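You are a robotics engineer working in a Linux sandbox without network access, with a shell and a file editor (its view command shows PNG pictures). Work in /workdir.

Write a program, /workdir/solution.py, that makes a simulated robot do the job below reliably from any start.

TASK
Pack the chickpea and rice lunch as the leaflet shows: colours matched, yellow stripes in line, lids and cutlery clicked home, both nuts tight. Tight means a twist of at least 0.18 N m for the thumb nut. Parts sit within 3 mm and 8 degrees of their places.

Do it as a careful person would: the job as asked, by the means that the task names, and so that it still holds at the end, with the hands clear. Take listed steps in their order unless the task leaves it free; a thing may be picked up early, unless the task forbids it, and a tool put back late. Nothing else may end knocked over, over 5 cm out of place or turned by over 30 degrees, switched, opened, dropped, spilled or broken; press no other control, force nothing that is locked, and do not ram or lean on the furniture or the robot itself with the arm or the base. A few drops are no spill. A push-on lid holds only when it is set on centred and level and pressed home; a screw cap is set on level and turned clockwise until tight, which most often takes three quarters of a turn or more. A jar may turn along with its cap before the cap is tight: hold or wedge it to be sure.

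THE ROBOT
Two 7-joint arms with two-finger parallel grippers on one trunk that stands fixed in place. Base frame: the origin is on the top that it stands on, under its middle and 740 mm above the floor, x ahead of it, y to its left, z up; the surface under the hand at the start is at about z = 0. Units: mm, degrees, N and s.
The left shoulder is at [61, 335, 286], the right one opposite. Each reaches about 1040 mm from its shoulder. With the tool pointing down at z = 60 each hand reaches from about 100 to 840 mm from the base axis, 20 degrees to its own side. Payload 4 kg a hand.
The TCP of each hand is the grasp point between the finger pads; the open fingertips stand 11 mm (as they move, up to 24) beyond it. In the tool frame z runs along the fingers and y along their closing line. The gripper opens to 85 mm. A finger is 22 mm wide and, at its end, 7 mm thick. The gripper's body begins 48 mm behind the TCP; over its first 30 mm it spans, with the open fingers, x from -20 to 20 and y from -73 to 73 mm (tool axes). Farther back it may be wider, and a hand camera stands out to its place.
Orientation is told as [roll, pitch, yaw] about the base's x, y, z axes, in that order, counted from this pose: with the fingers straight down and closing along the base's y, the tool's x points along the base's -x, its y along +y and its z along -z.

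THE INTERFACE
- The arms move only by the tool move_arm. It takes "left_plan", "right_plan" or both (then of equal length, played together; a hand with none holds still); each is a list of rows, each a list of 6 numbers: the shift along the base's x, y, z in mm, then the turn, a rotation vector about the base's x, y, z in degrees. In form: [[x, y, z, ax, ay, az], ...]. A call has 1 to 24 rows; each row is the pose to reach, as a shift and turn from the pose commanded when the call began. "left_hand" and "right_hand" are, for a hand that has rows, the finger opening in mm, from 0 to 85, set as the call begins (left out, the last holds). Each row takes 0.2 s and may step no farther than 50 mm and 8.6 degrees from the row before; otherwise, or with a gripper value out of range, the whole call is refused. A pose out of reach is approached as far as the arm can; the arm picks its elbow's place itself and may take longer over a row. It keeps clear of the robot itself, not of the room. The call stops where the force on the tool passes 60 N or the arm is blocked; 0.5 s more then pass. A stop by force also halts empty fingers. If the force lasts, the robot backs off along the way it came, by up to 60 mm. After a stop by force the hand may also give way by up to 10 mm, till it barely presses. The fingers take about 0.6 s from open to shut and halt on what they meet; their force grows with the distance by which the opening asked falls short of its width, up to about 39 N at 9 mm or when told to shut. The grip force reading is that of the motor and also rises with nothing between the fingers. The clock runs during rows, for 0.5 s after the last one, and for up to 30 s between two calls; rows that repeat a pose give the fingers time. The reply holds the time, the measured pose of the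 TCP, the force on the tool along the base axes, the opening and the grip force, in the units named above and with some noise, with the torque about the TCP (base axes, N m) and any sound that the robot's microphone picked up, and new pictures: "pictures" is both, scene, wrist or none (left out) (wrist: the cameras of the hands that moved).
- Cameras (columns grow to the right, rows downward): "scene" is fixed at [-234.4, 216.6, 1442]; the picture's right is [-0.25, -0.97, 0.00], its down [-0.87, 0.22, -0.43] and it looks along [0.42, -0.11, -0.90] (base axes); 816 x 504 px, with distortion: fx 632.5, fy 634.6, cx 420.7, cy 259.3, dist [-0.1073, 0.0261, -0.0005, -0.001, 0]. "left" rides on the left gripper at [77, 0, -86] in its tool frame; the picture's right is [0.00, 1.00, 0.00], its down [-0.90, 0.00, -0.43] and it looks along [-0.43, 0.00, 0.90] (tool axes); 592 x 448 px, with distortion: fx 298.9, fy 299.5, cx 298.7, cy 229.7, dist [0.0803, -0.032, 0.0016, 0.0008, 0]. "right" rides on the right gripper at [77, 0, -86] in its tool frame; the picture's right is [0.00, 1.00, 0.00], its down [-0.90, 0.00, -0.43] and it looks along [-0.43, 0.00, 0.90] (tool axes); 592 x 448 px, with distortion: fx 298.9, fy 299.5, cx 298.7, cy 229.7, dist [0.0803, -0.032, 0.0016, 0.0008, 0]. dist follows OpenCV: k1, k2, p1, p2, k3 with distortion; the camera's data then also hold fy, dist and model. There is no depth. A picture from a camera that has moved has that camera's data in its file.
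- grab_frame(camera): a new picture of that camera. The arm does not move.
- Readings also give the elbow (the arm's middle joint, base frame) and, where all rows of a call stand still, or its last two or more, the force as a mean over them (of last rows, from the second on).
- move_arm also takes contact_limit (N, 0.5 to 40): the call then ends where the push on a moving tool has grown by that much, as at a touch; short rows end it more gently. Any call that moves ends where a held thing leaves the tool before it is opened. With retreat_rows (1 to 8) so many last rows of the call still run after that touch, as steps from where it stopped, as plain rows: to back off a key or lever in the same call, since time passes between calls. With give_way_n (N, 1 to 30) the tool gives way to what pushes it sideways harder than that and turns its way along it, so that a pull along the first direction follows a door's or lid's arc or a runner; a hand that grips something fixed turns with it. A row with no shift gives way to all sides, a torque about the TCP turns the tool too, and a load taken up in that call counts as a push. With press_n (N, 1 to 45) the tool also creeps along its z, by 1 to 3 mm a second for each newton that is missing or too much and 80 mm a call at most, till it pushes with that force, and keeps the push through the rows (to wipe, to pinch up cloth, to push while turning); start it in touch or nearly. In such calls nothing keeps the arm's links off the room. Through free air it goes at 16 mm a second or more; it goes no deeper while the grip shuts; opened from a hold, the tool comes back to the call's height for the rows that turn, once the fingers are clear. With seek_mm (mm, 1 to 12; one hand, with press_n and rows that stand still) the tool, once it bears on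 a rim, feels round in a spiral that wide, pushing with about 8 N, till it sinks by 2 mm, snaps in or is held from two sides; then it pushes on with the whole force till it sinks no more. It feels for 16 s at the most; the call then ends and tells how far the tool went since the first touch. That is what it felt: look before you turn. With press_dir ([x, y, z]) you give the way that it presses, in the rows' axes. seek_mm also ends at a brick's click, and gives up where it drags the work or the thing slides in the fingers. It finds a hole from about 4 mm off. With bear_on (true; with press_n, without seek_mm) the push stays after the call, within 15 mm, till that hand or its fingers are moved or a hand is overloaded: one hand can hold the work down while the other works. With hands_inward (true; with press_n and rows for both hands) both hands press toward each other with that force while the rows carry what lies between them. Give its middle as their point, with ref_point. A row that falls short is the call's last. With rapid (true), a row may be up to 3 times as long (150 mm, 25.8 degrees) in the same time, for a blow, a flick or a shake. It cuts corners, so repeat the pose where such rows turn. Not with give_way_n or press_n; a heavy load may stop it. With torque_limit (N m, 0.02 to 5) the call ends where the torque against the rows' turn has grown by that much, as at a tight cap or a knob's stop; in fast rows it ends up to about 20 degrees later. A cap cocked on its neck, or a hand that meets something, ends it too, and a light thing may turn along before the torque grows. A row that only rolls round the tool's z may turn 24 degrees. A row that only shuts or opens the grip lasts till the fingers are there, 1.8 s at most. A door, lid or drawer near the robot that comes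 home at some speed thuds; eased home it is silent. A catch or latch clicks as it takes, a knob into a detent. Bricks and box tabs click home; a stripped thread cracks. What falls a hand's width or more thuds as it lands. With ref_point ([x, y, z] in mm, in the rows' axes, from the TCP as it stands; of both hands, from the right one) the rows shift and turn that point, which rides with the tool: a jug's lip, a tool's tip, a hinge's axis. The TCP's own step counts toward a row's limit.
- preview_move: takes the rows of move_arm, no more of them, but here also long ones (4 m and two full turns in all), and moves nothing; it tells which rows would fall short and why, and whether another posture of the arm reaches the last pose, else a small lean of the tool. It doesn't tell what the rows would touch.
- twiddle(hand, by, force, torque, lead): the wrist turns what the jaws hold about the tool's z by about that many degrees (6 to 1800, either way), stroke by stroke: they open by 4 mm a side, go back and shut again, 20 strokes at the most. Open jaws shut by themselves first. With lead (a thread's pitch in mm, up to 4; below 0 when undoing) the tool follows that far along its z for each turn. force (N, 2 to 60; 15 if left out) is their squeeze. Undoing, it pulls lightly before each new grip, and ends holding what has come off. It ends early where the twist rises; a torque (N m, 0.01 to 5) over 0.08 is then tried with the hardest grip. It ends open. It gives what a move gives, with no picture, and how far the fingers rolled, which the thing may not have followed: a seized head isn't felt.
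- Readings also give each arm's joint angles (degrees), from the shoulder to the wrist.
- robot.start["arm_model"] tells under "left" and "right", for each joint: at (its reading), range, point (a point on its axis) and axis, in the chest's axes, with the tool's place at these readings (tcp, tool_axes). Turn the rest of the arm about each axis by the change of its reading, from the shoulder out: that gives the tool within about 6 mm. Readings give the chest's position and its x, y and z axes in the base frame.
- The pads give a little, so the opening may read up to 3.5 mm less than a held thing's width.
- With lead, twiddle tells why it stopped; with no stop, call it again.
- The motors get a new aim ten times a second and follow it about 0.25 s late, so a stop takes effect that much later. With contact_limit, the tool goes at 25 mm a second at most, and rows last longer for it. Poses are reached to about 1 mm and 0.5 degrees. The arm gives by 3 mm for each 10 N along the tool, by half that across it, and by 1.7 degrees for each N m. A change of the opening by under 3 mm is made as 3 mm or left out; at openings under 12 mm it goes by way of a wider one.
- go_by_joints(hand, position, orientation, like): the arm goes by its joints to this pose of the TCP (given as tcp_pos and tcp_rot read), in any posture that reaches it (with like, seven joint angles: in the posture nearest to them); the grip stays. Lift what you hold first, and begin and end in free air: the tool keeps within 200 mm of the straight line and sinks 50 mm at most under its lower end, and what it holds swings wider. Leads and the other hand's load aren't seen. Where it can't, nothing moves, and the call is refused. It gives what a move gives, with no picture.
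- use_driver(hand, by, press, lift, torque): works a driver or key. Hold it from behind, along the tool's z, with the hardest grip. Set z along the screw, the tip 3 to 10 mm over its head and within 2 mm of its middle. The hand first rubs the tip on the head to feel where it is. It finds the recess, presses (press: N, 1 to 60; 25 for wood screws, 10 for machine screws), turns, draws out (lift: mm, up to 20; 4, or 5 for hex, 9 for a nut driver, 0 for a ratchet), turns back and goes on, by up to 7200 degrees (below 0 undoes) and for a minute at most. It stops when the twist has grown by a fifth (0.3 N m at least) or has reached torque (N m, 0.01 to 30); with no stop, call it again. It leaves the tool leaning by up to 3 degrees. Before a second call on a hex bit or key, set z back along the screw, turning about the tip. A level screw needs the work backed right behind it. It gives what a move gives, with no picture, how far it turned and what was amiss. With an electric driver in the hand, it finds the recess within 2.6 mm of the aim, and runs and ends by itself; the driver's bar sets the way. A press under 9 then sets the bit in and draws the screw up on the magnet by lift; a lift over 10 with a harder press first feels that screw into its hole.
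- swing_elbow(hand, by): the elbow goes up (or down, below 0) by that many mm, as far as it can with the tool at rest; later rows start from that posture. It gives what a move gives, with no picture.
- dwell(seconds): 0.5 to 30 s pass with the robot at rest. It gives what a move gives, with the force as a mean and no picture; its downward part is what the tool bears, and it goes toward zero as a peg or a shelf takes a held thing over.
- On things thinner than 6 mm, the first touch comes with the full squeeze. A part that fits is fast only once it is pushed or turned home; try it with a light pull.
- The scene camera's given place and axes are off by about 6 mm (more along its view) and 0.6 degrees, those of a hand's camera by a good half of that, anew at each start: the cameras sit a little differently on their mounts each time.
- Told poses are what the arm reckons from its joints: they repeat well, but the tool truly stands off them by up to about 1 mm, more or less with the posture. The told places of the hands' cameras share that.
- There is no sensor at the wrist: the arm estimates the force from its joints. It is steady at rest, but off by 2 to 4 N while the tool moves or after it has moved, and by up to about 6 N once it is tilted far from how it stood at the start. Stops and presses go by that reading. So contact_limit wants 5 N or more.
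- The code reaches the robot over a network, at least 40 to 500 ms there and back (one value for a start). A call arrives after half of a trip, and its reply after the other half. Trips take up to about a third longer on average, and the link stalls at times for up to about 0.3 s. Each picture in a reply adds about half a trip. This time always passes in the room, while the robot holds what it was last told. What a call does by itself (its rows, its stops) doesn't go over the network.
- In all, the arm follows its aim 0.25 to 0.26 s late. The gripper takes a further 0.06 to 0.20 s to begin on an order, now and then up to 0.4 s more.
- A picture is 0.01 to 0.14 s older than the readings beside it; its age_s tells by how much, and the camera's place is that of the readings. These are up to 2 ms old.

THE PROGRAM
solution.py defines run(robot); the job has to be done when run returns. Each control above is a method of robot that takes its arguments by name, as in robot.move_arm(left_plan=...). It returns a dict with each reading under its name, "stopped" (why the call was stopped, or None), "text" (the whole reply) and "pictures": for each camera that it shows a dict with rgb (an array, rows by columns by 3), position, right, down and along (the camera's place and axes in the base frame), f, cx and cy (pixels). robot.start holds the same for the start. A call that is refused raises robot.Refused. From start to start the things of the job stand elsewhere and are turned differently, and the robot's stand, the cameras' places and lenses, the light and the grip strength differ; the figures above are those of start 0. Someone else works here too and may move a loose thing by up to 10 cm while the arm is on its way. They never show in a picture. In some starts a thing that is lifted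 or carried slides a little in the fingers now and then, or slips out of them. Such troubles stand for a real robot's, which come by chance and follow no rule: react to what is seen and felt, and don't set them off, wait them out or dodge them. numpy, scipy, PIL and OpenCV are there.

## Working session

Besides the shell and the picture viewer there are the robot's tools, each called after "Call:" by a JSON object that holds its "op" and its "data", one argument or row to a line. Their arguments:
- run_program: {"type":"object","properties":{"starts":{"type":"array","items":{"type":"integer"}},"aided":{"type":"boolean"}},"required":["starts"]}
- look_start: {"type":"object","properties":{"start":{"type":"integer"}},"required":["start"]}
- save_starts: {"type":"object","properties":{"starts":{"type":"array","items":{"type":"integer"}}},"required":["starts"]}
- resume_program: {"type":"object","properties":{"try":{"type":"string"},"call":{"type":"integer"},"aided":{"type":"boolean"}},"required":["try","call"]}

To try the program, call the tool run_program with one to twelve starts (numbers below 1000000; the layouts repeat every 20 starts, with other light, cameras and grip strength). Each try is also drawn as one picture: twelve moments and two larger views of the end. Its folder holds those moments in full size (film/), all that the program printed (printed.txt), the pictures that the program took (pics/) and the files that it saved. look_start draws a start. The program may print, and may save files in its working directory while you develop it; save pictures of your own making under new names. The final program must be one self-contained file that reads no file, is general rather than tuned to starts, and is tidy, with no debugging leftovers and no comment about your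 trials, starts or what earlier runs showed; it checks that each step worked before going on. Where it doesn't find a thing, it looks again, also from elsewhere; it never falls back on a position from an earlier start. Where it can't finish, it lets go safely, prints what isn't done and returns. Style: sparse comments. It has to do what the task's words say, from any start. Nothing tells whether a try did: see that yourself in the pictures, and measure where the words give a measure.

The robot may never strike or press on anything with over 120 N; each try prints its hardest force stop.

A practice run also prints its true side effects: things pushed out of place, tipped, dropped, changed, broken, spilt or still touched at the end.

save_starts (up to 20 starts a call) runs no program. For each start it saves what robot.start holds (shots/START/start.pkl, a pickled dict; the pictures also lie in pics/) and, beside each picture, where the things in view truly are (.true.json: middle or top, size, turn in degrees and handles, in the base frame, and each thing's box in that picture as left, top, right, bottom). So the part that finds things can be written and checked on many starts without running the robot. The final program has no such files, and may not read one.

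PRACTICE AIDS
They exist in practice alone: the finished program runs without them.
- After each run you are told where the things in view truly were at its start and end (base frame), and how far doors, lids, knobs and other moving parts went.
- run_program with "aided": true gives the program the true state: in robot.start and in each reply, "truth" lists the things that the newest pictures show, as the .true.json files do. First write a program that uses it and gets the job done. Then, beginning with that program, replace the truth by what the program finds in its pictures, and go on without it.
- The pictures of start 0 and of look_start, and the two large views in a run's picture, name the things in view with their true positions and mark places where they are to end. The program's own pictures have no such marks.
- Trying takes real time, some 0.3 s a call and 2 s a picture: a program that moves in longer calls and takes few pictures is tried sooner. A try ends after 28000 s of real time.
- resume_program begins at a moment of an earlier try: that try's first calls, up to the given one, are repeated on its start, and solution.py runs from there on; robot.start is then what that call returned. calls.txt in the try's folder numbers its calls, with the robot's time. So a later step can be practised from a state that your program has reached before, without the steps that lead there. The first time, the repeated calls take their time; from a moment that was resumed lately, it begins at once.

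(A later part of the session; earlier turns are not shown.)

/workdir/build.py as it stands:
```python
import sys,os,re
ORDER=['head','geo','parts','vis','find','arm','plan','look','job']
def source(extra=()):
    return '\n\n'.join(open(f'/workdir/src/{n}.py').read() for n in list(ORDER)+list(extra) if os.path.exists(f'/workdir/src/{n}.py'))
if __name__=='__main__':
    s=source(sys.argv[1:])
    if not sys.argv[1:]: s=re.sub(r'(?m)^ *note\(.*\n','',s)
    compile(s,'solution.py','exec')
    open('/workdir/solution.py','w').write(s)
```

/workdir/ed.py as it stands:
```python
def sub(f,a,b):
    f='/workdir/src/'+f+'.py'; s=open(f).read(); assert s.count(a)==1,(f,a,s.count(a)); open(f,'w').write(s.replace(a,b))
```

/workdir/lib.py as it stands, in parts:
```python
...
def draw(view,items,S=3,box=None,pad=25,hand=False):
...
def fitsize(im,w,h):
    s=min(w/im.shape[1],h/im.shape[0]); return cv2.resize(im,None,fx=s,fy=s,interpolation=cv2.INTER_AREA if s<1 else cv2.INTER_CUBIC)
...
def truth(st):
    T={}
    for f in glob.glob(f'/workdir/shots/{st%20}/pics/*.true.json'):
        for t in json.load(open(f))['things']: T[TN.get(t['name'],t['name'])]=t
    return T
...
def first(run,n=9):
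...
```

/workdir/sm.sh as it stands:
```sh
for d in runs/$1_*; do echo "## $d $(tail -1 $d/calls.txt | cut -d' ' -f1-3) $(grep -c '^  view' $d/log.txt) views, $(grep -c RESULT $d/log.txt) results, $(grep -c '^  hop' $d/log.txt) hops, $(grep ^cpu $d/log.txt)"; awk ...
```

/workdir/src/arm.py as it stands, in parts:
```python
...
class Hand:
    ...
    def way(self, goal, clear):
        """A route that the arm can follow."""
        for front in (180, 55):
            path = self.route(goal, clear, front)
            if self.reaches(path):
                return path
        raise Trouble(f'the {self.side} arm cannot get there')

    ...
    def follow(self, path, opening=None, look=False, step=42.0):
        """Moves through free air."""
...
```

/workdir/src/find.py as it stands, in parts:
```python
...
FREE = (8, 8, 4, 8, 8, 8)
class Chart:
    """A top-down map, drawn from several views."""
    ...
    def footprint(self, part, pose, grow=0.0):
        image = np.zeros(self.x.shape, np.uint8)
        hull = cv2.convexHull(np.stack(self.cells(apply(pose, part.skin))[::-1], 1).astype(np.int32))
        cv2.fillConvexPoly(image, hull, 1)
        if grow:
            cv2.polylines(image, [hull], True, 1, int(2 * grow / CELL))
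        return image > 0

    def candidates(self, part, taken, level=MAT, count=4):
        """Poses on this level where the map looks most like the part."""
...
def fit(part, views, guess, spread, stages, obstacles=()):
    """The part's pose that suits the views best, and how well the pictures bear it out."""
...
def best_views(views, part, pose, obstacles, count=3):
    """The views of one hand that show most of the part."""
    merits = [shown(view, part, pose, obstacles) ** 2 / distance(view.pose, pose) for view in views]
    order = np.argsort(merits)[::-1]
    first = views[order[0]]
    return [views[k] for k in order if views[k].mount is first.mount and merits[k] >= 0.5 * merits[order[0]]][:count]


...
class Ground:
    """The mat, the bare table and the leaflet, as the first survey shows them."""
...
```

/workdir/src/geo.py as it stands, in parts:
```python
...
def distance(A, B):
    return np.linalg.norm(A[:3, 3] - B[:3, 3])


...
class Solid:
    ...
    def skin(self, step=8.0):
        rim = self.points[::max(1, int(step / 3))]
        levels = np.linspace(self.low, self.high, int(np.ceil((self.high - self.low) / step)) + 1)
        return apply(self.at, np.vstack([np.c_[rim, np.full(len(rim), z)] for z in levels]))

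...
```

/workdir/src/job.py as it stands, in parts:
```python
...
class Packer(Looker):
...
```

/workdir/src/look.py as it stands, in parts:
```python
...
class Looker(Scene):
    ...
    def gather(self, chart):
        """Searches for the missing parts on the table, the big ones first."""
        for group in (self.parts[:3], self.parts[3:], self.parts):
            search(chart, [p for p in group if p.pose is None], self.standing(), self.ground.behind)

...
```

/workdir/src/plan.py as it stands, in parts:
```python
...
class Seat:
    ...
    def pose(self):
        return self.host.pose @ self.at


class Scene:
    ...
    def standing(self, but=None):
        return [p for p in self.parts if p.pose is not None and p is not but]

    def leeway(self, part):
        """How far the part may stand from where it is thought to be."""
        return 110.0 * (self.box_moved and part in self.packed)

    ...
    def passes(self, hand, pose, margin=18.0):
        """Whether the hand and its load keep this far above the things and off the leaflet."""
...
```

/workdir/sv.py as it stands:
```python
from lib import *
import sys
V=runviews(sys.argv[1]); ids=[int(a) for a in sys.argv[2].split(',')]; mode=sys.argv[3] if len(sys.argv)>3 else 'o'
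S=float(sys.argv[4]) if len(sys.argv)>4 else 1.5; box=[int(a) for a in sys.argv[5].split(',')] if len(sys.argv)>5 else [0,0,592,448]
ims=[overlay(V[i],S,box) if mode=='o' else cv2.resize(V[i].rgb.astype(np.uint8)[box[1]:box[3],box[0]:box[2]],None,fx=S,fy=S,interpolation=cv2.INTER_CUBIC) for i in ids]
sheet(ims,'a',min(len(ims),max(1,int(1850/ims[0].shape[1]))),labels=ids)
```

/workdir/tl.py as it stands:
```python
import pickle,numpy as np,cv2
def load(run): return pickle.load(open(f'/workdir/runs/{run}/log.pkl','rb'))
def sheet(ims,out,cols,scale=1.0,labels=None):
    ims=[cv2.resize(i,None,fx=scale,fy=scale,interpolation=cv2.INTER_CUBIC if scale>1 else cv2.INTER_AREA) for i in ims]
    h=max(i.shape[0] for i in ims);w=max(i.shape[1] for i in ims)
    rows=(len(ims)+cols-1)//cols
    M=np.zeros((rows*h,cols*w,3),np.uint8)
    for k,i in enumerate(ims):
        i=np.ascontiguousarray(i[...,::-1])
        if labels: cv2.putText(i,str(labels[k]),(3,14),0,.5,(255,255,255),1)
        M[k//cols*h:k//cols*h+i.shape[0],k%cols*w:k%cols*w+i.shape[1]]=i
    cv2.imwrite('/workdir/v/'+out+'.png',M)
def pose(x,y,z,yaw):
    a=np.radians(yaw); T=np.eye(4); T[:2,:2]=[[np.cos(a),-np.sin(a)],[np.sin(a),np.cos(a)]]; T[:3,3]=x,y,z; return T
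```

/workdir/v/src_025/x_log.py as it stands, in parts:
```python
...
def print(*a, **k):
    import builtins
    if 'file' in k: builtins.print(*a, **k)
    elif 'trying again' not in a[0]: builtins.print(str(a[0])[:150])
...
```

Call:
{"op": "run_program", "data": {
  "starts": [41,69,72,80,83,84]
}}

```text
start 41: the program ran to its end; ended at 1449 s after 760 calls; force stops 0; side effects: none; picture: runs/027_start41/film.png
truly, at the start (base frame, mm): deep lunch tier middle [473.0, 160.0, 70.0], turned -90.0 degrees; rice tub middle [305.0, 622.0, 27.0], turned 156.0 degrees; chickpea tub middle [237.0, 468.0, 29.0], turned -83.0 degrees; shallow lunch tier middle [549.0, 442.0, 28.0], turned -6.0 degrees; cilantro pot middle [260.0, -62.0, 21.0], turned -76.0 degrees; lemon pot middle [284.0, 270.0, 21.0], turned 123.0 degrees; yogurt pot middle [177.0, -68.0, 19.0], turned -69.0 degrees; chili pot middle [276.0, -171.0, 21.0], turned 41.0 degrees; lunch box cover middle [473.0, -154.0, 24.0], turned -90.0 degrees; rice tub lid middle [197.0, 85.0, 12.0], turned -87.0 degrees; chickpea tub lid middle [305.0, 373.0, 12.0], turned -92.0 degrees; green pot cap middle [364.0, 156.0, 12.0], turned -91.0 degrees; yellow pot cap middle [207.0, -135.0, 12.0], turned 165.0 degrees; blue pot cap middle [194.0, 16.0, 12.0], turned -173.0 degrees; orange pot cap middle [339.0, -244.0, 12.0], turned 34.0 degrees; lunch spoon middle [208.0, 178.0, 12.0], turned 7.0 degrees
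truly, at the end (base frame, mm): deep lunch tier middle [473.0, 161.0, 70.0], turned -90.0 degrees; shallow lunch tier middle [474.0, 161.0, 90.0], turned -90.0 degrees; lunch box cover middle [474.0, 161.0, 130.0], turned -90.0 degrees; lunch spoon middle [438.0, 162.0, 123.0], turned -90.0 degrees; lunch fork middle [510.0, 161.0, 123.0], turned -91.0 degrees; thumb nut middle [472.0, 55.0, 127.0], turned 131.0 degrees; thumb nut middle [474.0, 267.0, 127.0], turned -58.0 degrees; leaflet middle [-150.0, 876.0, 363.0], turned -179.0 degrees; brown carton left wall middle [115.0, -807.0, 9.0], turned to 2.0 degrees (shut 90.0, open 0.0); brown carton left bottom flap middle [25.0, -807.0, 9.0], turned to 0.0 degrees (shut 90.0, open 0.0); address label middle [220.0, -592.0, 75.0], turned -90.0 degrees; brown carton front bottom flap middle [21.0, -843.0, 2.0], turned to 0.0 degrees (shut 90.0, open 0.0); brown carton left top flap middle [205.0, -807.0, 9.0], turned to 0.0 degrees (shut 90.0, open 0.0); chickpea carton middle [48.0, -643.0, 21.0], turned 0.0 degrees; brown carton front top flap middle [209.0, -843.0, 2.0], turned to 0.0 degrees (shut 90.0, open 0.0); label feeder middle [246.0, -593.0, 38.0], turned -90.0 degrees
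truly, parts that move: brown carton left wall turns from 90 (shut) to 0 (open) degrees: 2 at the start, 2 to 2 on the way, 2 at the end; brown carton left bottom flap turns from 90 (shut) to 0 (open) degrees: 0 at the start, 0 to 0 on the way, 0 at the end; brown carton front bottom flap turns from 90 (shut) to 0 (open) degrees: 0 at the start, 0 to 0 on the way, 0 at the end; brown carton left top flap turns from 90 (shut) to 0 (open) degrees: 0 at the start, 0 to 0 on the way, 0 at the end; brown carton front top flap turns from 90 (shut) to 0 (open) degrees: 0 at the start, 0 to 0 on the way, 0 at the end
The lunch is packed.

start 69: the program ran to its end; ended at 1392 s after 768 calls; force stops 0; side effects: none; picture: runs/027_start69/film.png
truly, at the start (base frame, mm): deep lunch tier middle [473.0, 160.0, 70.0], turned -90.0 degrees; rice tub middle [328.0, 626.0, 27.0], turned 136.0 degrees; chickpea tub middle [182.0, 305.0, 28.0], turned 51.0 degrees; shallow lunch tier middle [520.0, 456.0, 28.0], turned 167.0 degrees; cilantro pot middle [323.0, -178.0, 21.0], turned -177.0 degrees; lemon pot middle [377.0, 0.0, 21.0], turned 160.0 degrees; yogurt pot middle [343.0, -253.0, 21.0], turned -26.0 degrees; chili pot middle [178.0, -158.0, 19.0], turned 138.0 degrees; lunch box cover middle [475.0, -140.0, 24.0], turned -90.0 degrees; rice tub lid middle [305.0, 285.0, 12.0], turned -92.0 degrees; chickpea tub lid middle [252.0, 482.0, 12.0], turned -102.0 degrees; green pot cap middle [183.0, 66.0, 10.0], turned -103.0 degrees; yellow pot cap middle [240.0, -254.0, 12.0], turned 104.0 degrees; blue pot cap middle [179.0, -15.0, 10.0], turned 27.0 degrees; orange pot cap middle [330.0, -66.0, 12.0], turned -169.0 degrees; lunch spoon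 middle [253.0, 108.0, 12.0], turned 78.0 degrees
truly, at the end (base frame, mm): deep lunch tier middle [473.0, 160.0, 70.0], turned -91.0 degrees; shallow lunch tier middle [474.0, 160.0, 90.0], turned -91.0 degrees; lunch box cover middle [474.0, 160.0, 130.0], turned -91.0 degrees; lunch spoon middle [438.0, 161.0, 123.0], turned -91.0 degrees; lunch fork middle [510.0, 160.0, 123.0], turned -91.0 degrees; thumb nut middle [472.0, 54.0, 127.0], turned 83.0 degrees; thumb nut middle [474.0, 266.0, 127.0], turned -41.0 degrees; leaflet middle [-150.0, 876.0, 363.0], turned -179.0 degrees; brown carton left wall middle [115.0, -807.0, 9.0], turned to 2.0 degrees (shut 90.0, open 0.0); brown carton left bottom flap middle [25.0, -807.0, 9.0], turned to 0.0 degrees (shut 90.0, open 0.0); address label middle [220.0, -592.0, 75.0], turned -90.0 degrees; brown carton front bottom flap middle [21.0, -843.0, 2.0], turned to 0.0 degrees (shut 90.0, open 0.0); brown carton left top flap middle [205.0, -807.0, 9.0], turned to 0.0 degrees (shut 90.0, open 0.0); chickpea carton middle [48.0, -643.0, 21.0], turned 0.0 degrees; brown carton front top flap middle [209.0, -843.0, 2.0], turned to 0.0 degrees (shut 90.0, open 0.0); label feeder middle [246.0, -593.0, 38.0], turned -90.0 degrees
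truly, parts that move: brown carton left wall turns from 90 (shut) to 0 (open) degrees: 2 at the start, 2 to 2 on the way, 2 at the end; brown carton left bottom flap turns from 90 (shut) to 0 (open) degrees: 0 at the start, 0 to 0 on the way, 0 at the end; brown carton front bottom flap turns from 90 (shut) to 0 (open) degrees: 0 at the start, 0 to 0 on the way, 0 at the end; brown carton left top flap turns from 90 (shut) to 0 (open) degrees: 0 at the start, 0 to 0 on the way, 0 at the end; brown carton front top flap turns from 90 (shut) to 0 (open) degrees: 0 at the start, 0 to 0 on the way, 0 at the end
The lunch is packed.

start 72: the program ran to its end; ended at 1450 s after 777 calls; force stops 0; side effects: none; picture: runs/027_start72/film.png
truly, at the start (base frame, mm): deep lunch tier middle [473.0, 160.0, 70.0], turned -90.0 degrees; chickpea tub middle [172.0, 220.0, 27.0], turned 8.0 degrees; shallow lunch tier middle [521.0, 399.0, 28.0], turned 3.0 degrees; cilantro pot middle [384.0, -171.0, 21.0], turned 178.0 degrees; lemon pot middle [363.0, -229.0, 21.0], turned -60.0 degrees; yogurt pot middle [297.0, -296.0, 18.0], turned 81.0 degrees; chili pot middle [373.0, 71.0, 21.0], turned 7.0 degrees; lunch box cover middle [481.0, -178.0, 24.0], turned 89.0 degrees; rice tub lid middle [278.0, 499.0, 12.0], turned -88.0 degrees; chickpea tub lid middle [266.0, 392.0, 12.0], turned -4.0 degrees; green pot cap middle [198.0, 15.0, 12.0], turned -59.0 degrees; yellow pot cap middle [188.0, -298.0, 9.0], turned -16.0 degrees; blue pot cap middle [205.0, -73.0, 12.0], turned -142.0 degrees; orange pot cap middle [176.0, -164.0, 9.0], turned -51.0 degrees; lunch spoon middle [211.0, 100.0, 12.0], turned 5.0 degrees; lunch fork middle [315.0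, 141.0, 12.0], turned -90.0 degrees
truly, at the end (base frame, mm): deep lunch tier middle [474.0, 161.0, 70.0], turned -90.0 degrees; shallow lunch tier middle [474.0, 160.0, 90.0], turned -90.0 degrees; lunch box cover middle [474.0, 160.0, 130.0], turned -90.0 degrees; lunch spoon middle [438.0, 161.0, 123.0], turned -90.0 degrees; lunch fork middle [510.0, 160.0, 123.0], turned -91.0 degrees; thumb nut middle [473.0, 55.0, 127.0], turned 131.0 degrees; thumb nut middle [474.0, 267.0, 127.0], turned 109.0 degrees; leaflet middle [-159.0, 877.0, 363.0], turned -180.0 degrees; brown carton left wall middle [115.0, -807.0, 9.0], turned to 2.0 degrees (shut 90.0, open 0.0); brown carton left bottom flap middle [25.0, -807.0, 9.0], turned to 0.0 degrees (shut 90.0, open 0.0); address label middle [220.0, -592.0, 75.0], turned -90.0 degrees; brown carton front bottom flap middle [21.0, -843.0, 2.0], turned to 0.0 degrees (shut 90.0, open 0.0); brown carton left top flap middle [205.0, -807.0, 9.0], turned to 0.0 degrees (shut 90.0, open 0.0); chickpea carton middle [48.0, -643.0, 21.0], turned 0.0 degrees; brown carton front top flap middle [209.0, -843.0, 2.0], turned to 0.0 degrees (shut 90.0, open 0.0); label feeder middle [246.0, -593.0, 38.0], turned -90.0 degrees
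truly, parts that move: brown carton left wall turns from 90 (shut) to 0 (open) degrees: 2 at the start, 2 to 2 on the way, 2 at the end; brown carton left bottom flap turns from 90 (shut) to 0 (open) degrees: 0 at the start, 0 to 0 on the way, 0 at the end; brown carton front bottom flap turns from 90 (shut) to 0 (open) degrees: 0 at the start, 0 to 0 on the way, 0 at the end; brown carton left top flap turns from 90 (shut) to 0 (open) degrees: 0 at the start, 0 to 0 on the way, 0 at the end; brown carton front top flap turns from 90 (shut) to 0 (open) degrees: 0 at the start, 0 to 0 on the way, 0 at the end
The lunch is packed.

start 80: the program ran to its end; ended at 1674 s after 797 calls; force stops 0; side effects: none; picture: runs/027_start80/film.png
truly, at the start (base frame, mm): deep lunch tier middle [473.0, 60.0, 70.0], turned -90.0 degrees; rice tub middle [333.0, 495.0, 29.0], turned -30.0 degrees; chickpea tub middle [536.0, 249.0, 29.0], turned 96.0 degrees; shallow lunch tier middle [535.0, 394.0, 28.0], turned -166.0 degrees; cilantro pot middle [380.0, -239.0, 21.0], turned 98.0 degrees; lemon pot middle [321.0, -27.0, 21.0], turned 116.0 degrees; yogurt pot middle [369.0, -338.0, 21.0], turned -103.0 degrees; chili pot middle [375.0, 99.0, 21.0], turned 12.0 degrees; lunch box cover middle [475.0, -240.0, 24.0], turned -90.0 degrees; rice tub lid middle [202.0, 119.0, 12.0], turned 46.0 degrees; chickpea tub lid middle [218.0, 320.0, 12.0], turned -121.0 degrees; green pot cap middle [276.0, -160.0, 12.0], turned 37.0 degrees; yellow pot cap middle [178.0, -234.0, 10.0], turned 119.0 degrees; blue pot cap middle [281.0, -397.0, 9.0], turned 151.0 degrees; orange pot cap middle [183.0, -133.0, 10.0], turned -23.0 degrees; lunch spoon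 middle [210.0, -7.0, 12.0], turned 165.0 degrees
truly, at the end (base frame, mm): deep lunch tier middle [473.0, 60.0, 70.0], turned -90.0 degrees; shallow lunch tier middle [474.0, 60.0, 90.0], turned -90.0 degrees; lunch box cover middle [473.0, 60.0, 130.0], turned -90.0 degrees; chickpea tub lid middle [474.0, 18.0, 54.0], turned 89.0 degrees; lunch spoon middle [437.0, 61.0, 123.0], turned -91.0 degrees; lunch fork middle [509.0, 60.0, 123.0], turned -91.0 degrees; thumb nut middle [474.0, 166.0, 127.0], turned -88.0 degrees; thumb nut middle [473.0, -46.0, 127.0], turned -162.0 degrees; leaflet middle [-150.0, 773.0, 363.0], turned 180.0 degrees; address label middle [220.0, -692.0, 75.0], turned -90.0 degrees; label feeder middle [246.0, -693.0, 38.0], turned -90.0 degrees
The lunch is packed.

start 83: the program ran to its end; ended at 961 s after 504 calls; force stops 5, the hardest at 78 N; side effects: none; picture: runs/027_start83/film.png
truly, at the start (base frame, mm): deep lunch tier middle [473.0, 160.0, 70.0], turned -90.0 degrees; rice tub middle [277.0, 572.0, 29.0], turned -121.0 degrees; chickpea tub middle [181.0, 373.0, 28.0], turned 54.0 degrees; shallow lunch tier middle [556.0, 509.0, 28.0], turned 171.0 degrees; cilantro pot middle [226.0, -156.0, 21.0], turned -174.0 degrees; lemon pot middle [383.0, 187.0, 21.0], turned 0.0 degrees; yogurt pot middle [344.0, -267.0, 21.0], turned -176.0 degrees; chili pot middle [182.0, 175.0, 19.0], turned -3.0 degrees; lunch box cover middle [475.0, -140.0, 24.0], turned -90.0 degrees; rice tub lid middle [305.0, 285.0, 12.0], turned -92.0 degrees; chickpea tub lid middle [305.0, 373.0, 12.0], turned -92.0 degrees; green pot cap middle [249.0, 29.0, 12.0], turned -173.0 degrees; yellow pot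 cap middle [184.0, -272.0, 9.0], turned -82.0 degrees; blue pot cap middle [318.0, -81.0, 12.0], turned 118.0 degrees; orange pot cap middle [187.0, -80.0, 11.0], turned 74.0 degrees; lunch spoon middle [259.0, 163.0, 12.0], turned 90.0 degrees
truly, at the end (base frame, mm): deep lunch tier middle [520.0, -88.0, 120.0], turned 175.0 degrees; shallow lunch tier middle [506.0, -81.0, 143.0], turned 176.0 degrees; cilantro pot middle [350.0, -543.0, 19.0], turned -124.0 degrees; lemon pot middle [445.0, -55.0, 109.0], turned -66.0 degrees; yogurt pot middle [542.0, -423.0, 20.0], turned 11.0 degrees; chili pot middle [438.0, -97.0, 116.0], turned 58.0 degrees; lunch box cover middle [297.0, -298.0, 20.0], turned 11.0 degrees; green pot cap middle [350.0, -543.0, 6.0], turned -45.0 degrees; yellow pot cap middle [434.0, -54.0, 103.0], turned 76.0 degrees; blue pot cap middle [539.0, -410.0, 21.0], turned -149.0 degrees; orange pot cap middle [427.0, -96.0, 110.0], turned 85.0 degrees; lunch spoon middle [259.0, 163.0, 12.0], turned 90.0 degrees; lunch fork middle [321.0, 163.0, 12.0], turned -90.0 degrees; thumb nut middle [466.0, -181.0, 14.0], turned -143.0 degrees; thumb nut middle [180.0, 108.0, 10.0], turned -47.0 degrees; leaflet middle [-150.0, 876.0, 363.0], turned -179.0 degrees
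Giving up: the left arm did not get through.
Not done: the spoon is not packed; the fork is not packed; the nut is not packed; the nut is not packed.

start 84: the program ran to its end; ended at 1487 s after 806 calls; force stops 0; side effects: none; picture: runs/027_start84/film.png
truly, at the start (base frame, mm): deep lunch tier middle [464.0, 151.0, 70.0], turned -89.0 degrees; rice tub middle [300.0, 574.0, 29.0], turned 36.0 degrees; chickpea tub middle [351.0, 459.0, 29.0], turned 86.0 degrees; shallow lunch tier middle [497.0, 420.0, 28.0], turned -101.0 degrees; cilantro pot middle [344.0, -186.0, 21.0], turned 10.0 degrees; lemon pot middle [389.0, -39.0, 21.0], turned -71.0 degrees; yogurt pot middle [335.0, -103.0, 21.0], turned 116.0 degrees; chili pot middle [192.0, -18.0, 21.0], turned -4.0 degrees; lunch box cover middle [466.0, -212.0, 24.0], turned -97.0 degrees; rice tub lid middle [187.0, 306.0, 12.0], turned -35.0 degrees; chickpea tub lid middle [327.0, 327.0, 12.0], turned -129.0 degrees; green pot cap middle [182.0, -171.0, 11.0], turned -45.0 degrees; yellow pot cap middle [276.0, -302.0, 10.0], turned 75.0 degrees; blue pot cap middle [254.0, -86.0, 12.0], turned -89.0 degrees; orange pot cap middle [180.0, 54.0, 11.0], turned 70.0 degrees; lunch spoon middle [213.0, 155.0, 12.0], turned -31.0 degrees
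truly, at the end (base frame, mm): deep lunch tier middle [464.0, 152.0, 70.0], turned -89.0 degrees; shallow lunch tier middle [465.0, 151.0, 90.0], turned -89.0 degrees; lunch box cover middle [464.0, 152.0, 130.0], turned -89.0 degrees; lunch spoon middle [428.0, 152.0, 123.0], turned -89.0 degrees; lunch fork middle [500.0, 153.0, 123.0], turned -89.0 degrees; thumb nut middle [463.0, 258.0, 127.0], turned 117.0 degrees; thumb nut middle [465.0, 46.0, 127.0], turned -64.0 degrees; leaflet middle [-150.0, 877.0, 363.0], turned -179.0 degrees; brown carton left wall middle [115.0, -807.0, 9.0], turned to 2.0 degrees (shut 90.0, open 0.0); brown carton left bottom flap middle [25.0, -807.0, 9.0], turned to 0.0 degrees (shut 90.0, open 0.0); address label middle [220.0, -592.0, 75.0], turned -90.0 degrees; brown carton front bottom flap middle [21.0, -843.0, 2.0], turned to 0.0 degrees (shut 90.0, open 0.0); brown carton left top flap middle [205.0, -807.0, 9.0], turned to 0.0 degrees (shut 90.0, open 0.0); chickpea carton middle [48.0, -643.0, 21.0], turned 0.0 degrees; brown carton front top flap middle [209.0, -843.0, 2.0], turned to 0.0 degrees (shut 90.0, open 0.0); label feeder middle [246.0, -593.0, 38.0], turned -90.0 degrees
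truly, parts that move: brown carton left wall turns from 90 (shut) to 0 (open) degrees: 2 at the start, 2 to 2 on the way, 2 at the end; brown carton left bottom flap turns from 90 (shut) to 0 (open) degrees: 0 at the start, 0 to 0 on the way, 0 at the end; brown carton front bottom flap turns from 90 (shut) to 0 (open) degrees: 0 at the start, 0 to 0 on the way, 0 at the end; brown carton left top flap turns from 90 (shut) to 0 (open) degrees: 0 at the start, 0 to 0 on the way, 0 at the end; brown carton front top flap turns from 90 (shut) to 0 (open) degrees: 0 at the start, 0 to 0 on the way, 0 at the end
The lunch is packed.
```

```bash
cd /workdir; cat v/t24.txt | grep -c . ; grep MISS v/t24.txt; bash sm.sh 027 20; n=$(grep -n '===== cover' runs/027_start83/log.txt | head -1 | cut -d: -f1); tail -n +$n runs/027_start83/log.txt | cut -c1-200 | head -70
```

```text
41
023_start59 18 ['MISS yellow pot']
## runs/027_start41 760 1448.5 s 181 views, 16 results, 18 hops, cpu 99.63
   [white tub] FAULT box tub
   [white tub] TROUBLE the box is not where it was
   [white tub] put down white tub [354.6 522.3 55.8 y-90.0 t0.8]
   [white tub] find box [473.3 159.6 6.0 y-90.3 t0.0] 0.68
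   [orange cap] FAULT box cap
   [orange cap] TROUBLE the box is not where it was
   [orange cap] put down orange cap [555.1 474.5 31.1 y90.0 t0.0]
   [orange cap] find box [473.7 159.6 6.0 y-90.3 t0.0] 0.63
   [orange cap] TROUBLE the orange cap is not between the fingers
   [orange cap] located orange cap [535.8 401.5 4.3 y0.4 t3.9]
   [nut 11.77] put down nut [349.9 5.3 35.3 y-45.0 t30.3]
   [nut 0.48] FAULT box tight
   [nut 0.48] TROUBLE the nut is not seen on its rod
   [nut 0.48] find box [473.3 160.8 6.0 y-90.8 t0.0] 0.70
## runs/027_start69 768 1391.8 s 182 views, 16 results, 18 hops, cpu 103.77
   [white tub] FAULT box tub
   [white tub] TROUBLE the box is not where it was
   [white tub] put down white tub [255.4 -54.1 53.5 y89.8 t0.1]
   [white tub] find box [473.1 159.9 6.0 y-90.0 t0.0] 0.78
   [shallow 0.00] TROUBLE the shallow is not between the fingers
   [shallow 0.00] located shallow [596.3 437.8 5.9 y166.9 t0.0]
   [orange cap] FAULT box cap
   [orange cap] TROUBLE the box is not where it was
   [orange cap] put down orange cap [555.3 474.2 30.3 y105.0 t0.0]
   [orange cap] find box [473.5 160.0 5.9 y-89.8 t0.0] 0.72
   [nut 9.16] put down nut [404.8 -23.4 34.2 y105.1 t10.0]
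   [nut 0.28] FAULT box tight
   [nut 0.28] TROUBLE the nut is not seen on its rod
   [nut 0.28] find box [473.8 160.3 6.0 y-90.7 t0.0] 0.76
## runs/027_start72 777 1450.3 s 183 views, 16 results, 18 hops, cpu 100.25
   [] gone nut [196.5 443.4 -4.2 y0.7 t9.9] 0.28
   [shallow 0.20] FAULT box shallow
   [shallow 0.20] TROUBLE the box is not where it was
   [shallow 0.20] put down shallow [555.7 532.0 50.2 y179.9 t0.3]
   [shallow 0.20] find box [473.5 159.5 6.0 y-89.9 t0.0] 0.68
   [cover 0.14] located nut [192.4 434.5 1.8 y-0.3 t1.2]
   [nut 0.28] FAULT box nut
   [nut 0.28] TROUBLE the box is not where it was
   [nut 0.28] put down nut [406.8 -175.6 33.5 y165.0 t0.1]
   [nut 0.28] find box [473.6 159.0 6.0 y-89.9 t0.0] 0.73
   [nut 12.15] put down nut [427.0 369.6 35.8 y-120.0 t30.1]
   [fork 1.17] FAULT box fork
   [fork 1.17] TROUBLE the box is not where it was
   [fork 1.17] put down fork [535.6 411.3 32.3 y149.9 t0.0]
   [fork 1.17] find box [473.8 159.9 6.0 y-90.2 t0.0] 0.70
## runs/027_start80 797 1674.1 s 185 views, 16 results, 18 hops, cpu 115.91
   [red tub] FAULT box tub
   [red tub] TROUBLE the box is not where it was
   [red tub] put down red tub [298.8 -264.0 54.1 y-150.0 t0.7]
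   [red tub] find box [473.0 60.1 6.0 y-89.8 t0.0] 0.73
   [green cap] FAULT box cap
   [green cap] TROUBLE the box is not where it was
   [green cap] put down green cap [554.7 374.8 30.5 y-60.0 t0.2]
   [green cap] find box [473.8 60.4 5.9 y-89.8 t0.0] 0.71
   [green cap] put down green cap [305.1 75.0 31.5 y120.0 t2.2]
   [nut 2.06] put down nut [328.4 102.4 37.4 y-59.9 t19.9]
   [nut 10.11] put down nut [477.3 -148.7 35.3 y-30.0 t20.0]
   [nut 0.48] FAULT box tight
   [nut 0.48] TROUBLE the nut is not seen on its rod
   [nut 0.48] find box [473.3 61.0 6.0 y-90.3 t0.0] 0.76
## runs/027_start83 504 961.3 s 139 views, 14 results, 14 hops, cpu 85.41
   [shallow 0.00] FAULT box shallow
   [shallow 0.00] TROUBLE the box is not where it was
   [shallow 0.00] put down shallow [404.8 418.5 50.1 y179.9 t0.3]
   [shallow 0.00] find box [473.9 159.8 6.0 y-90.0 t0.0] 0.70
   [nut 0.28] FAULT box nut
   [nut 0.28] TROUBLE the box is not where it was
   [nut 0.28] put down nut [405.0 -174.7 32.8 y-135.0 t0.0]
   [nut 0.28]   call 489 move_arm stopped in row 14 (left hand): the force on the tool passed its limit at 60 N (the readings are from after the []
   [nut 0.28] TROUBLE the left arm did not get through
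   [nut 0.28] put down nut [405.0 -174.7 32.8 y-135.0 t0.0]
   [nut 0.28]   call 491 move_arm stopped in row 7 (left hand): the force on the tool passed its limit at 61 N (the readings are from after the  []
   [nut 0.28] TROUBLE the left arm did not get through
   [nut 0.28] put down nut [405.2 -175.2 32.8 y75.0 t0.0]
   [nut 0.28]   call 493 move_arm stopped in row 7 (left hand): the force on the tool passed its limit at 66 N (the readings are from after the  []
   [nut 0.28] TROUBLE the left arm did not get through
   [nut 0.28] put down nut [405.2 -175.2 32.8 y75.0 t0.0]
   [nut 0.28]   call 495 move_arm stopped in row 8 (left hand): the force on the tool passed its limit at 64 N (the readings are from after the  ['heard: thud']
   [nut 0.28] TROUBLE the left arm did not get through
   [nut 0.28] put down nut [404.9 -175.3 32.8 y15.0 t0.0]
   [nut 0.28]   call 497 move_arm stopped in row 15 (left hand): the force on the tool passed its limit at 78 N (the readings are from after the []
## runs/027_start84 806 1487.4 s 185 views, 16 results, 18 hops, cpu 108.33
   [white lid] put down white lid [288.4 275.6 29.7 y-179.8 t39.9]
   [shallow 0.20] FAULT box shallow
   [shallow 0.20] TROUBLE the box is not where it was
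   [shallow 0.20] put down shallow [526.7 375.8 50.1 y150.0 t0.2]
   [shallow 0.20] find box [464.5 151.2 6.0 y-89.3 t0.0] 0.68
   [nut 0.57] FAULT box nut
   [nut 0.57] TROUBLE the box is not where it was
   [nut 0.57] put down nut [355.1 -174.7 32.6 y60.0 t0.0]
   [nut 0.57] find box [465.0 151.2 6.0 y-89.3 t0.0] 0.65
   [nut 11.15] put down nut [555.4 323.2 34.2 y-75.0 t9.9]
   [fork 2.74] FAULT box fork
   [fork 2.74] TROUBLE the box is not where it was
   [fork 2.74] put down fork [510.5 411.3 32.2 y150.2 t0.2]
   [fork 2.74] find box [464.7 151.9 6.0 y-89.5 t0.0] 0.67
===== cover 0.00 left [0.0 0.0 44.5 y180.0 t0.0] 0.00 True
  view 126 call 449 left [474.3 143.9 237.3 y90.3 t0.2] (0.07 -0.04 -0.35) [20, 23, -5, 90, 2, 66, 64]
  view 127 call 451 left [474.2 -94.2 160.0 y90.4 t0.0] (-0.07 -0.03 -0.25) [43, 46, -6, 65, 5, 69, 41]
  view 128 call 453 left [475.4 -150.4 110.0 y90.4 t0.0] (-0.06 -0.01 -0.13) [47, 54, -6, 56, 5, 69, 38]
measure cover [475.2 -140.4 5.9 y-89.9 t0.1] 0.73 [475.2 -140.4 6.0 y-89.9 t0.0] 0.73 True
  view 129 call 459 left [475.7 -140.6 50.5 y89.9 t0.1] (0.46 -0.15 0.01) [46, 58, -6, 62, 6, 61, 38]
before [-0.2 -0.3 0.0 y0.1 t0.0] 0.57 False 0.48
grip cover 12.00 30.00 [-2.2, -0.6, 4.2]
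  view 130 call 460 left [475.5 -140.7 50.9 y89.9 t0.1] (0.26 -0.25 0.41) [46, 58, -6, 62, 6, 61, 38]
held (-0.51 0.11 0.39)
  view 131 call 463 left [404.3 143.7 198.9 y89.9 t0.1] (0.04 0.06 0.02) [22, 19, -8, 106, 3, 56, 59]
hold 0.60 (0.11 -0.01 -0.06) 0.62 (0.18 -0.01 -0.42) 0.14 0.65
box [473.9 159.2 6.0 y-90.0 t0.0] [-0.2 -0.2 -0.0 y-0.1 t0.0] 0.81
  view 132 call 465 left [473.7 159.2 186.8 y89.9 t0.1] (-0.18 0.27 -0.04) [19, 26, -4, 97, 2, 58, 66]
hold 0.56 (0.16 -0.07 -0.05) 0.58 (0.22 -0.05 -0.35) 0.12 0.60
box [473.9 159.2 6.0 y-90.0 t0.0] [-0.0 -0.0 -0.0 y-0.0 t0.0] 0.78
guide steel rods [-0.2 -0.2 -0.0 y-0.0 t0.0] 0.67
  hop 0 0 [-0.4 0.2 5.6 y-0.0 t0.5] [-1.0, 1.1, 3.1]
  down [0.2 -0.1 -0.2 y-0.1 t0.1] [-1.4, -0.5, 3.5]
  view 133 call 473 left [473.9 159.5 212.0 y89.7 t0.1] (0.05 0.04 0.00) [19, 24, -5, 94, 2, 62, 66]
box [474.1 159.2 6.0 y-89.9 t0.0] [0.3 0.3 0.0 y0.1 t0.0] 0.65
RESULT cover [0.1 0.0 0.0 y0.1 t0.0] 0.66
===== nut 0.28 left [0.0 0.0 27.0 y75.0 t0.0] 0.00 True
  view 134 call 475 left [565.1 421.5 142.4 y74.4 t2.1] (0.30 -0.35 -0.00) [-16, 36, -7, 88, 3, 56, 114]
  view 135 call 477 left [549.3 369.5 105.5 y75.0 t2.3] (-0.06 0.23 -0.15) [-10, 37, -7, 95, 3, 47, 108]
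measure nut [551.6 378.9 5.4 y3.1 t2.7] 0.84 [552.1 378.5 6.0 y1.1 t0.0] 0.83 True
  view 136 call 483 left [552.2 378.9 32.8 y76.0 t0.1] (0.09 0.42 -0.17) [-9, 45, -5, 96, 6, 40, 105]
before [-0.1 0.1 -0.0 y0.1 t0.0] 0.66 False 0.46
grip nut 26.50 30.10 [1.0, -0.3, 0.6]
  view 137 call 484 left [552.2 378.7 32.8 y76.0 t0.1] (0.09 0.22 -0.17) [-9, 45, -5, 96, 6, 40, 105]
held (0.22 0.06 -0.17)
FAULT box nut
  view 138 call 487 left [470.2 87.6 194.7 y72.1 t0.3] (0.03 0.48 0.19) [26, 29, -7, 90, 4, 62, 74]
hold 0.52 (-0.42 0.17 0.00) 0.65 (-1.85 0.11 1.47) 0.95 0.69
box [429.1 128.2 6.0 y-77.2 t0.0] [0.9 -0.1 -0.0 y0.7 t0.0] 0.06
TROUBLE the box is not where it was
put down nut [405.0 -174.7 32.8 y-135.0 t0.0]
  call 489 move_arm stopped in row 14 (left hand): the force on the tool passed its limit at 60 N (the readings are from after the []
TROUBLE the left arm did not get through
put down nut [405.0 -174.7 32.8 y-135.0 t0.0]
  call 491 move_arm stopped in row 7 (left hand): the force on the tool passed its limit at 61 N (the readings are from after the  []
TROUBLE the left arm did not get through
put down nut [405.2 -175.2 32.8 y75.0 t0.0]
  call 493 move_arm stopped in row 7 (left hand): the force on the tool passed its limit at 66 N (the readings are from after the  []
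TROUBLE the left arm did not get through
put down nut [405.2 -175.2 32.8 y75.0 t0.0]
  call 495 move_arm stopped in row 8 (left hand): the force on the tool passed its limit at 64 N (the readings are from after the  ['heard: thud']
TROUBLE the left arm did not get through
put down nut [404.9 -175.3 32.8 y15.0 t0.0]
  call 497 move_arm stopped in row 15 (left hand): the force on the tool passed its limit at 78 N (the readings are from after the []
cpu 85.41
```

View /workdir/runs/027_start83/film.png

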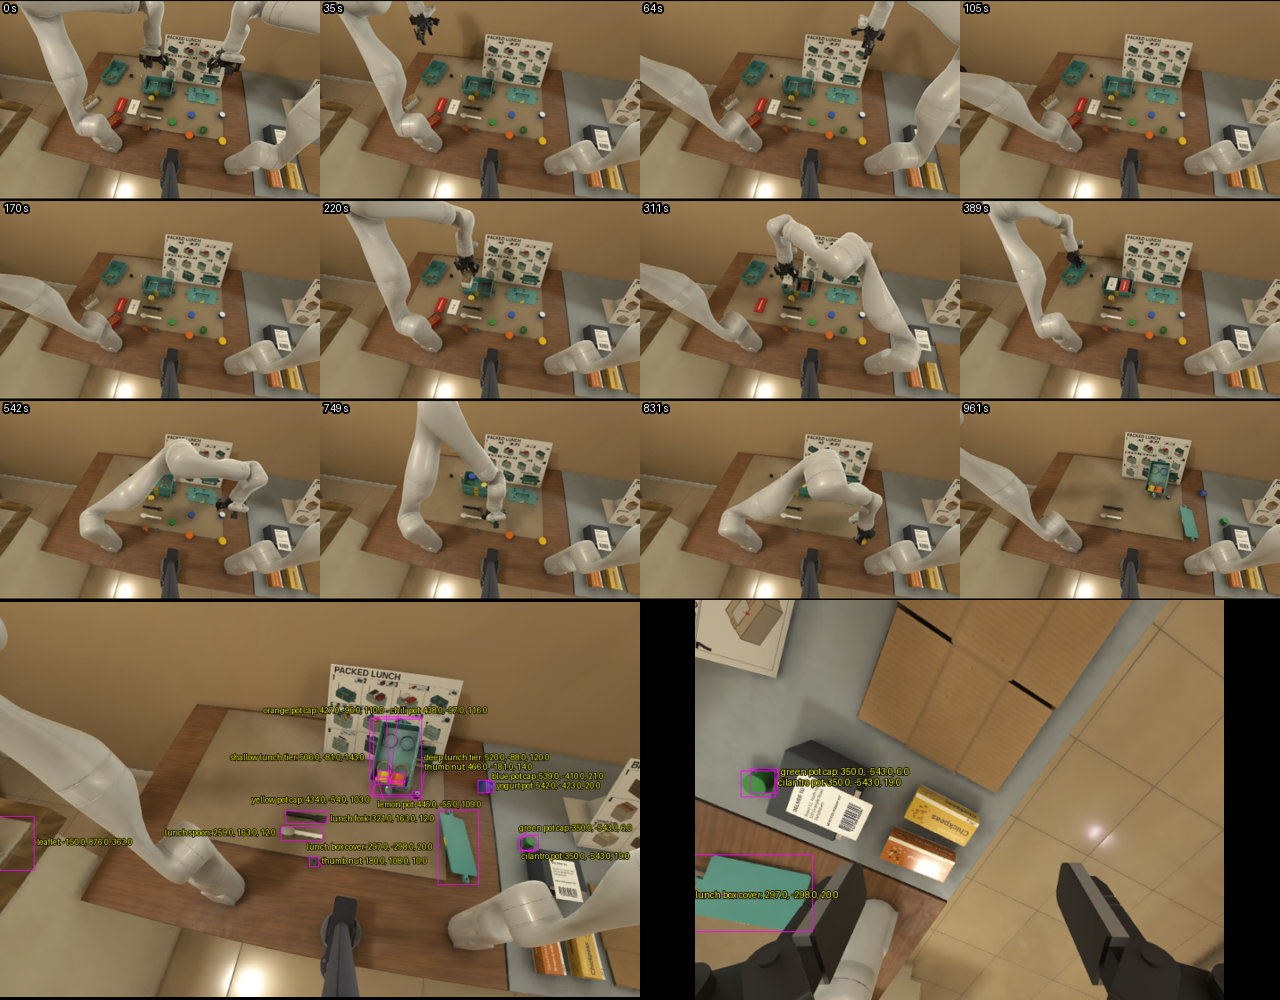

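```bash
cd /workdir; awk '/^48[6-9] |^49[01] /{p=1} /^492 /{p=0} p' runs/027_start83/replies.txt | cut -c1-330 | grep -v '^right\|chest' | head -70; sed -n '488,492p' runs/027_start83/calls.txt | cut -c1-600
```

```text
486 preview_move {} => every row is in reach
487 move_arm {'pictures': 'wrist'} => t: 915.7
left_tcp_pos: [470.2, 87.6, 194.7]
left_tcp_rot: [0.2, -0.2, 72.1]
left_force: [1.3, 11.4, 5.6]
left_mean force: [1.18, 12.38, 6.18]
left_moment: [-0.34, 0.09, 0.0]
left_finger_gap: 26.0
left_grip_force: 29.8
left_joint angles: [25.6, 29.1, -7.4, 89.7, 4.2, 61.8, 73.7]
left_elbow: [246.1, 246.8, 654.1]
left joints allow a turn about the tool's z of: [150.0, -310.0]
head pan, tilt: [10.3, 59.6]
488 preview_move {} => every row is in reach
489 move_arm {} => t: 922.0
left_tcp_pos: [471.8, -0.5, 233.1]
left_tcp_rot: [1.7, 2.5, 124.0]
left_force: [-0.1, 5.7, 4.0]
left_moment: [-0.38, -0.23, -0.08]
left_finger_gap: 24.7
left_grip_force: 29.4
left_joint angles: [39.0, 31.6, 3.0, 77.4, -4.3, 69.4, 21.1]
left_elbow: [235.1, 194.9, 643.9]
left joints allow a turn about the tool's z of: [200.0, -230.0]
head pan, tilt: [10.3, 59.6]
stops so far: 1, the hardest at 60 N
stopped in row 14 (left hand): the force on the tool passed its limit at 60 N (the readings are from after the stop); the commanded pose is now the measured one
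490 preview_move {} => every row is in reach
491 move_arm {} => t: 926.5
left_tcp_pos: [484.5, -29.5, 240.5]
left_tcp_rot: [1.8, 4.2, 146.7]
left_force: [0.5, 4.0, 3.0]
left_moment: [-0.51, -0.05, 0.03]
left_finger_gap: 24.7
left_grip_force: 30.1
left_joint angles: [44.0, 33.3, 8.3, 73.3, -6.4, 69.5, -1.9]
left_elbow: [230.0, 173.0, 636.9]
left joints allow a turn about the tool's z of: [220.0, -200.0]
head pan, tilt: [10.3, 59.6]
stops so far: 2, the hardest at 61 N
stopped in row 7 (left hand): the force on the tool passed its limit at 61 N (the readings are from after the stop); the commanded pose is now the measured one
488 918.7 s preview_move
489 922.0 s move_arm
490 924.4 s preview_move
491 926.5 s move_arm
492 928.9 s preview_move
```

```bash
cd /workdir; python3 sv.py 027_start83 137,138 r 1.3
```

```text
(no output)
```

View /workdir/v/a.png

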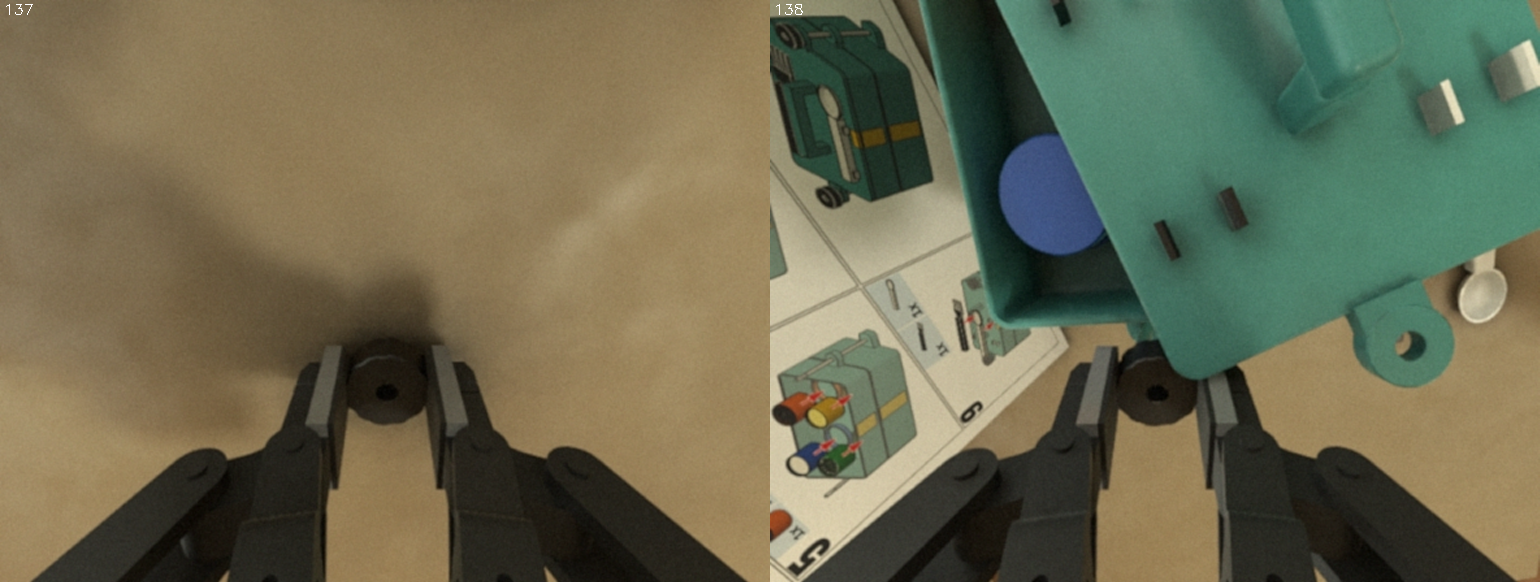

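```bash
cd /workdir; python3 - <<'E'
from ed import sub
sub('plan','''    def leeway(self, part):
        """How far the part may stand from where it is thought to be."""
        return 110.0 * (self.box_moved and part in self.packed)

''','')
sub('plan','''    def passes(self, hand, pose, margin=18.0):
        """Whether the hand and its load keep this far above the things and off the leaflet."""
''','''    def passes(self, hand, pose, wary=False):
        """Whether the hand and its load keep above the things and off the leaflet; if wary, above a moved box too."""
''')
sub('plan','''part.skin[:, 2].max() + margin]''','''part.skin[:, 2].max() + MARGIN]''')
sub('plan','''            if (np.abs(local) < np.abs(part.skin[:, :2]).max(0) + margin + self.leeway(part)).all(1).any():
''','''            margin = MARGIN + LEEWAY * (part in self.packed and (wary or self.box_moved))
            if (np.abs(local) < np.abs(part.skin[:, :2]).max(0) + margin).all(1).any():
''')
sub('plan','''         'spoon': (14.2, 1.8, [(-23, 0)], (0, 180))}
''','''         'spoon': (14.2, 1.8, [(-23, 0)], (0, 180))}
MARGIN, LEEWAY = 18.0, 110.0
''')
sub('job','''other.pose, self.leeway(other))''','''other.pose, LEEWAY * (self.box_moved and other in self.packed))''')
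sub('look','''        return hand.follow(hand.way(goal, lambda pose: self.passes(hand, pose)), opening, look)
''','''        wary = distance(hand.aim, goal) > (90 if hand.load else 150)
        return hand.follow(hand.way(goal, lambda pose: self.passes(hand, pose, wary)), opening, look)
''')
E
cat > t26.py <<'E'
from lib import *
V=first('023_start59',18); J=Packer(R); J.ground=Ground(Chart(V[:9])); C=Chart(V); J.gather(C)
p=next(p for p in J.parts if p.name=='yellow pot'); T=truth(59)['yellow pot']; print(T)
taken=J.ground.behind.copy()
for q in J.standing(): taken|=C.footprint(q,q.pose)
obs=[(s,q.pose) for q in J.standing() for s in q.solids[:1]]; ims=[]
for sc,g in C.candidates(p,taken):
    vs=best_views(V,p,g,obs); pose,sup=fit(p,vs,g,FREE,(4,2,1),obs); print(sc,g[:3,3],pose[:3,3],sup); ims+=[fitsize(draw(v,[(p,pose,obs)]),300,300) for v in vs]
for q in J.standing(): print(q.name,q.pose[:3,3])
if ims: sheet(ims,'a',6)
E
python3 t26.py
```

```text
{'name': 'lemon pot', 'centre': [261.0, -196.0, 21.0], 'size': [38.0, 38.0, 30.0], 'yaw': 137.0, 'tilt': 0, 'foot_top_z': [6.0, 36.0]}
0.36070797 [ 262. -192.    6.] [ 257.39 -194.94    0.47] 0.435672195942318
deep [466.18 101.84   5.94]
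shallow [539.   397.99   5.84]
cover [ 471.4  -197.5     5.96]
white lid [301.25 193.95   3.82]
red lid [177.65 190.5    4.1 ]
white tub [338.35 509.83   4.88]
red tub [173.56 507.21   0.49]
orange cap [ 327.81 -201.46    3.19]
blue cap [290.82 -67.67   1.71]
yellow cap [ 267.36 -274.49    2.06]
green cap [ 179.97 -392.56   -2.65]
orange pot [ 342.17 -285.61    1.93]
blue pot [ 183.48 -169.48   -1.17]
green pot [189.44 -46.67   2.65]
spoon [205.7   52.    -0.53]
fork [243.07 328.15   2.67]
nut [567.73 215.69  -0.74]
nut [356.7  333.78   0.23]
```

```bash
cd /workdir; python3 - <<'E'
from ed import sub
sub('look','''not in (self.deep, self.cover)])
''','''not in (self.deep, self.cover)])
        self.gather(Chart(views))
''')
E
python3 build.py x_log; cp -r src v/src_028
```

```text
(no output)
```

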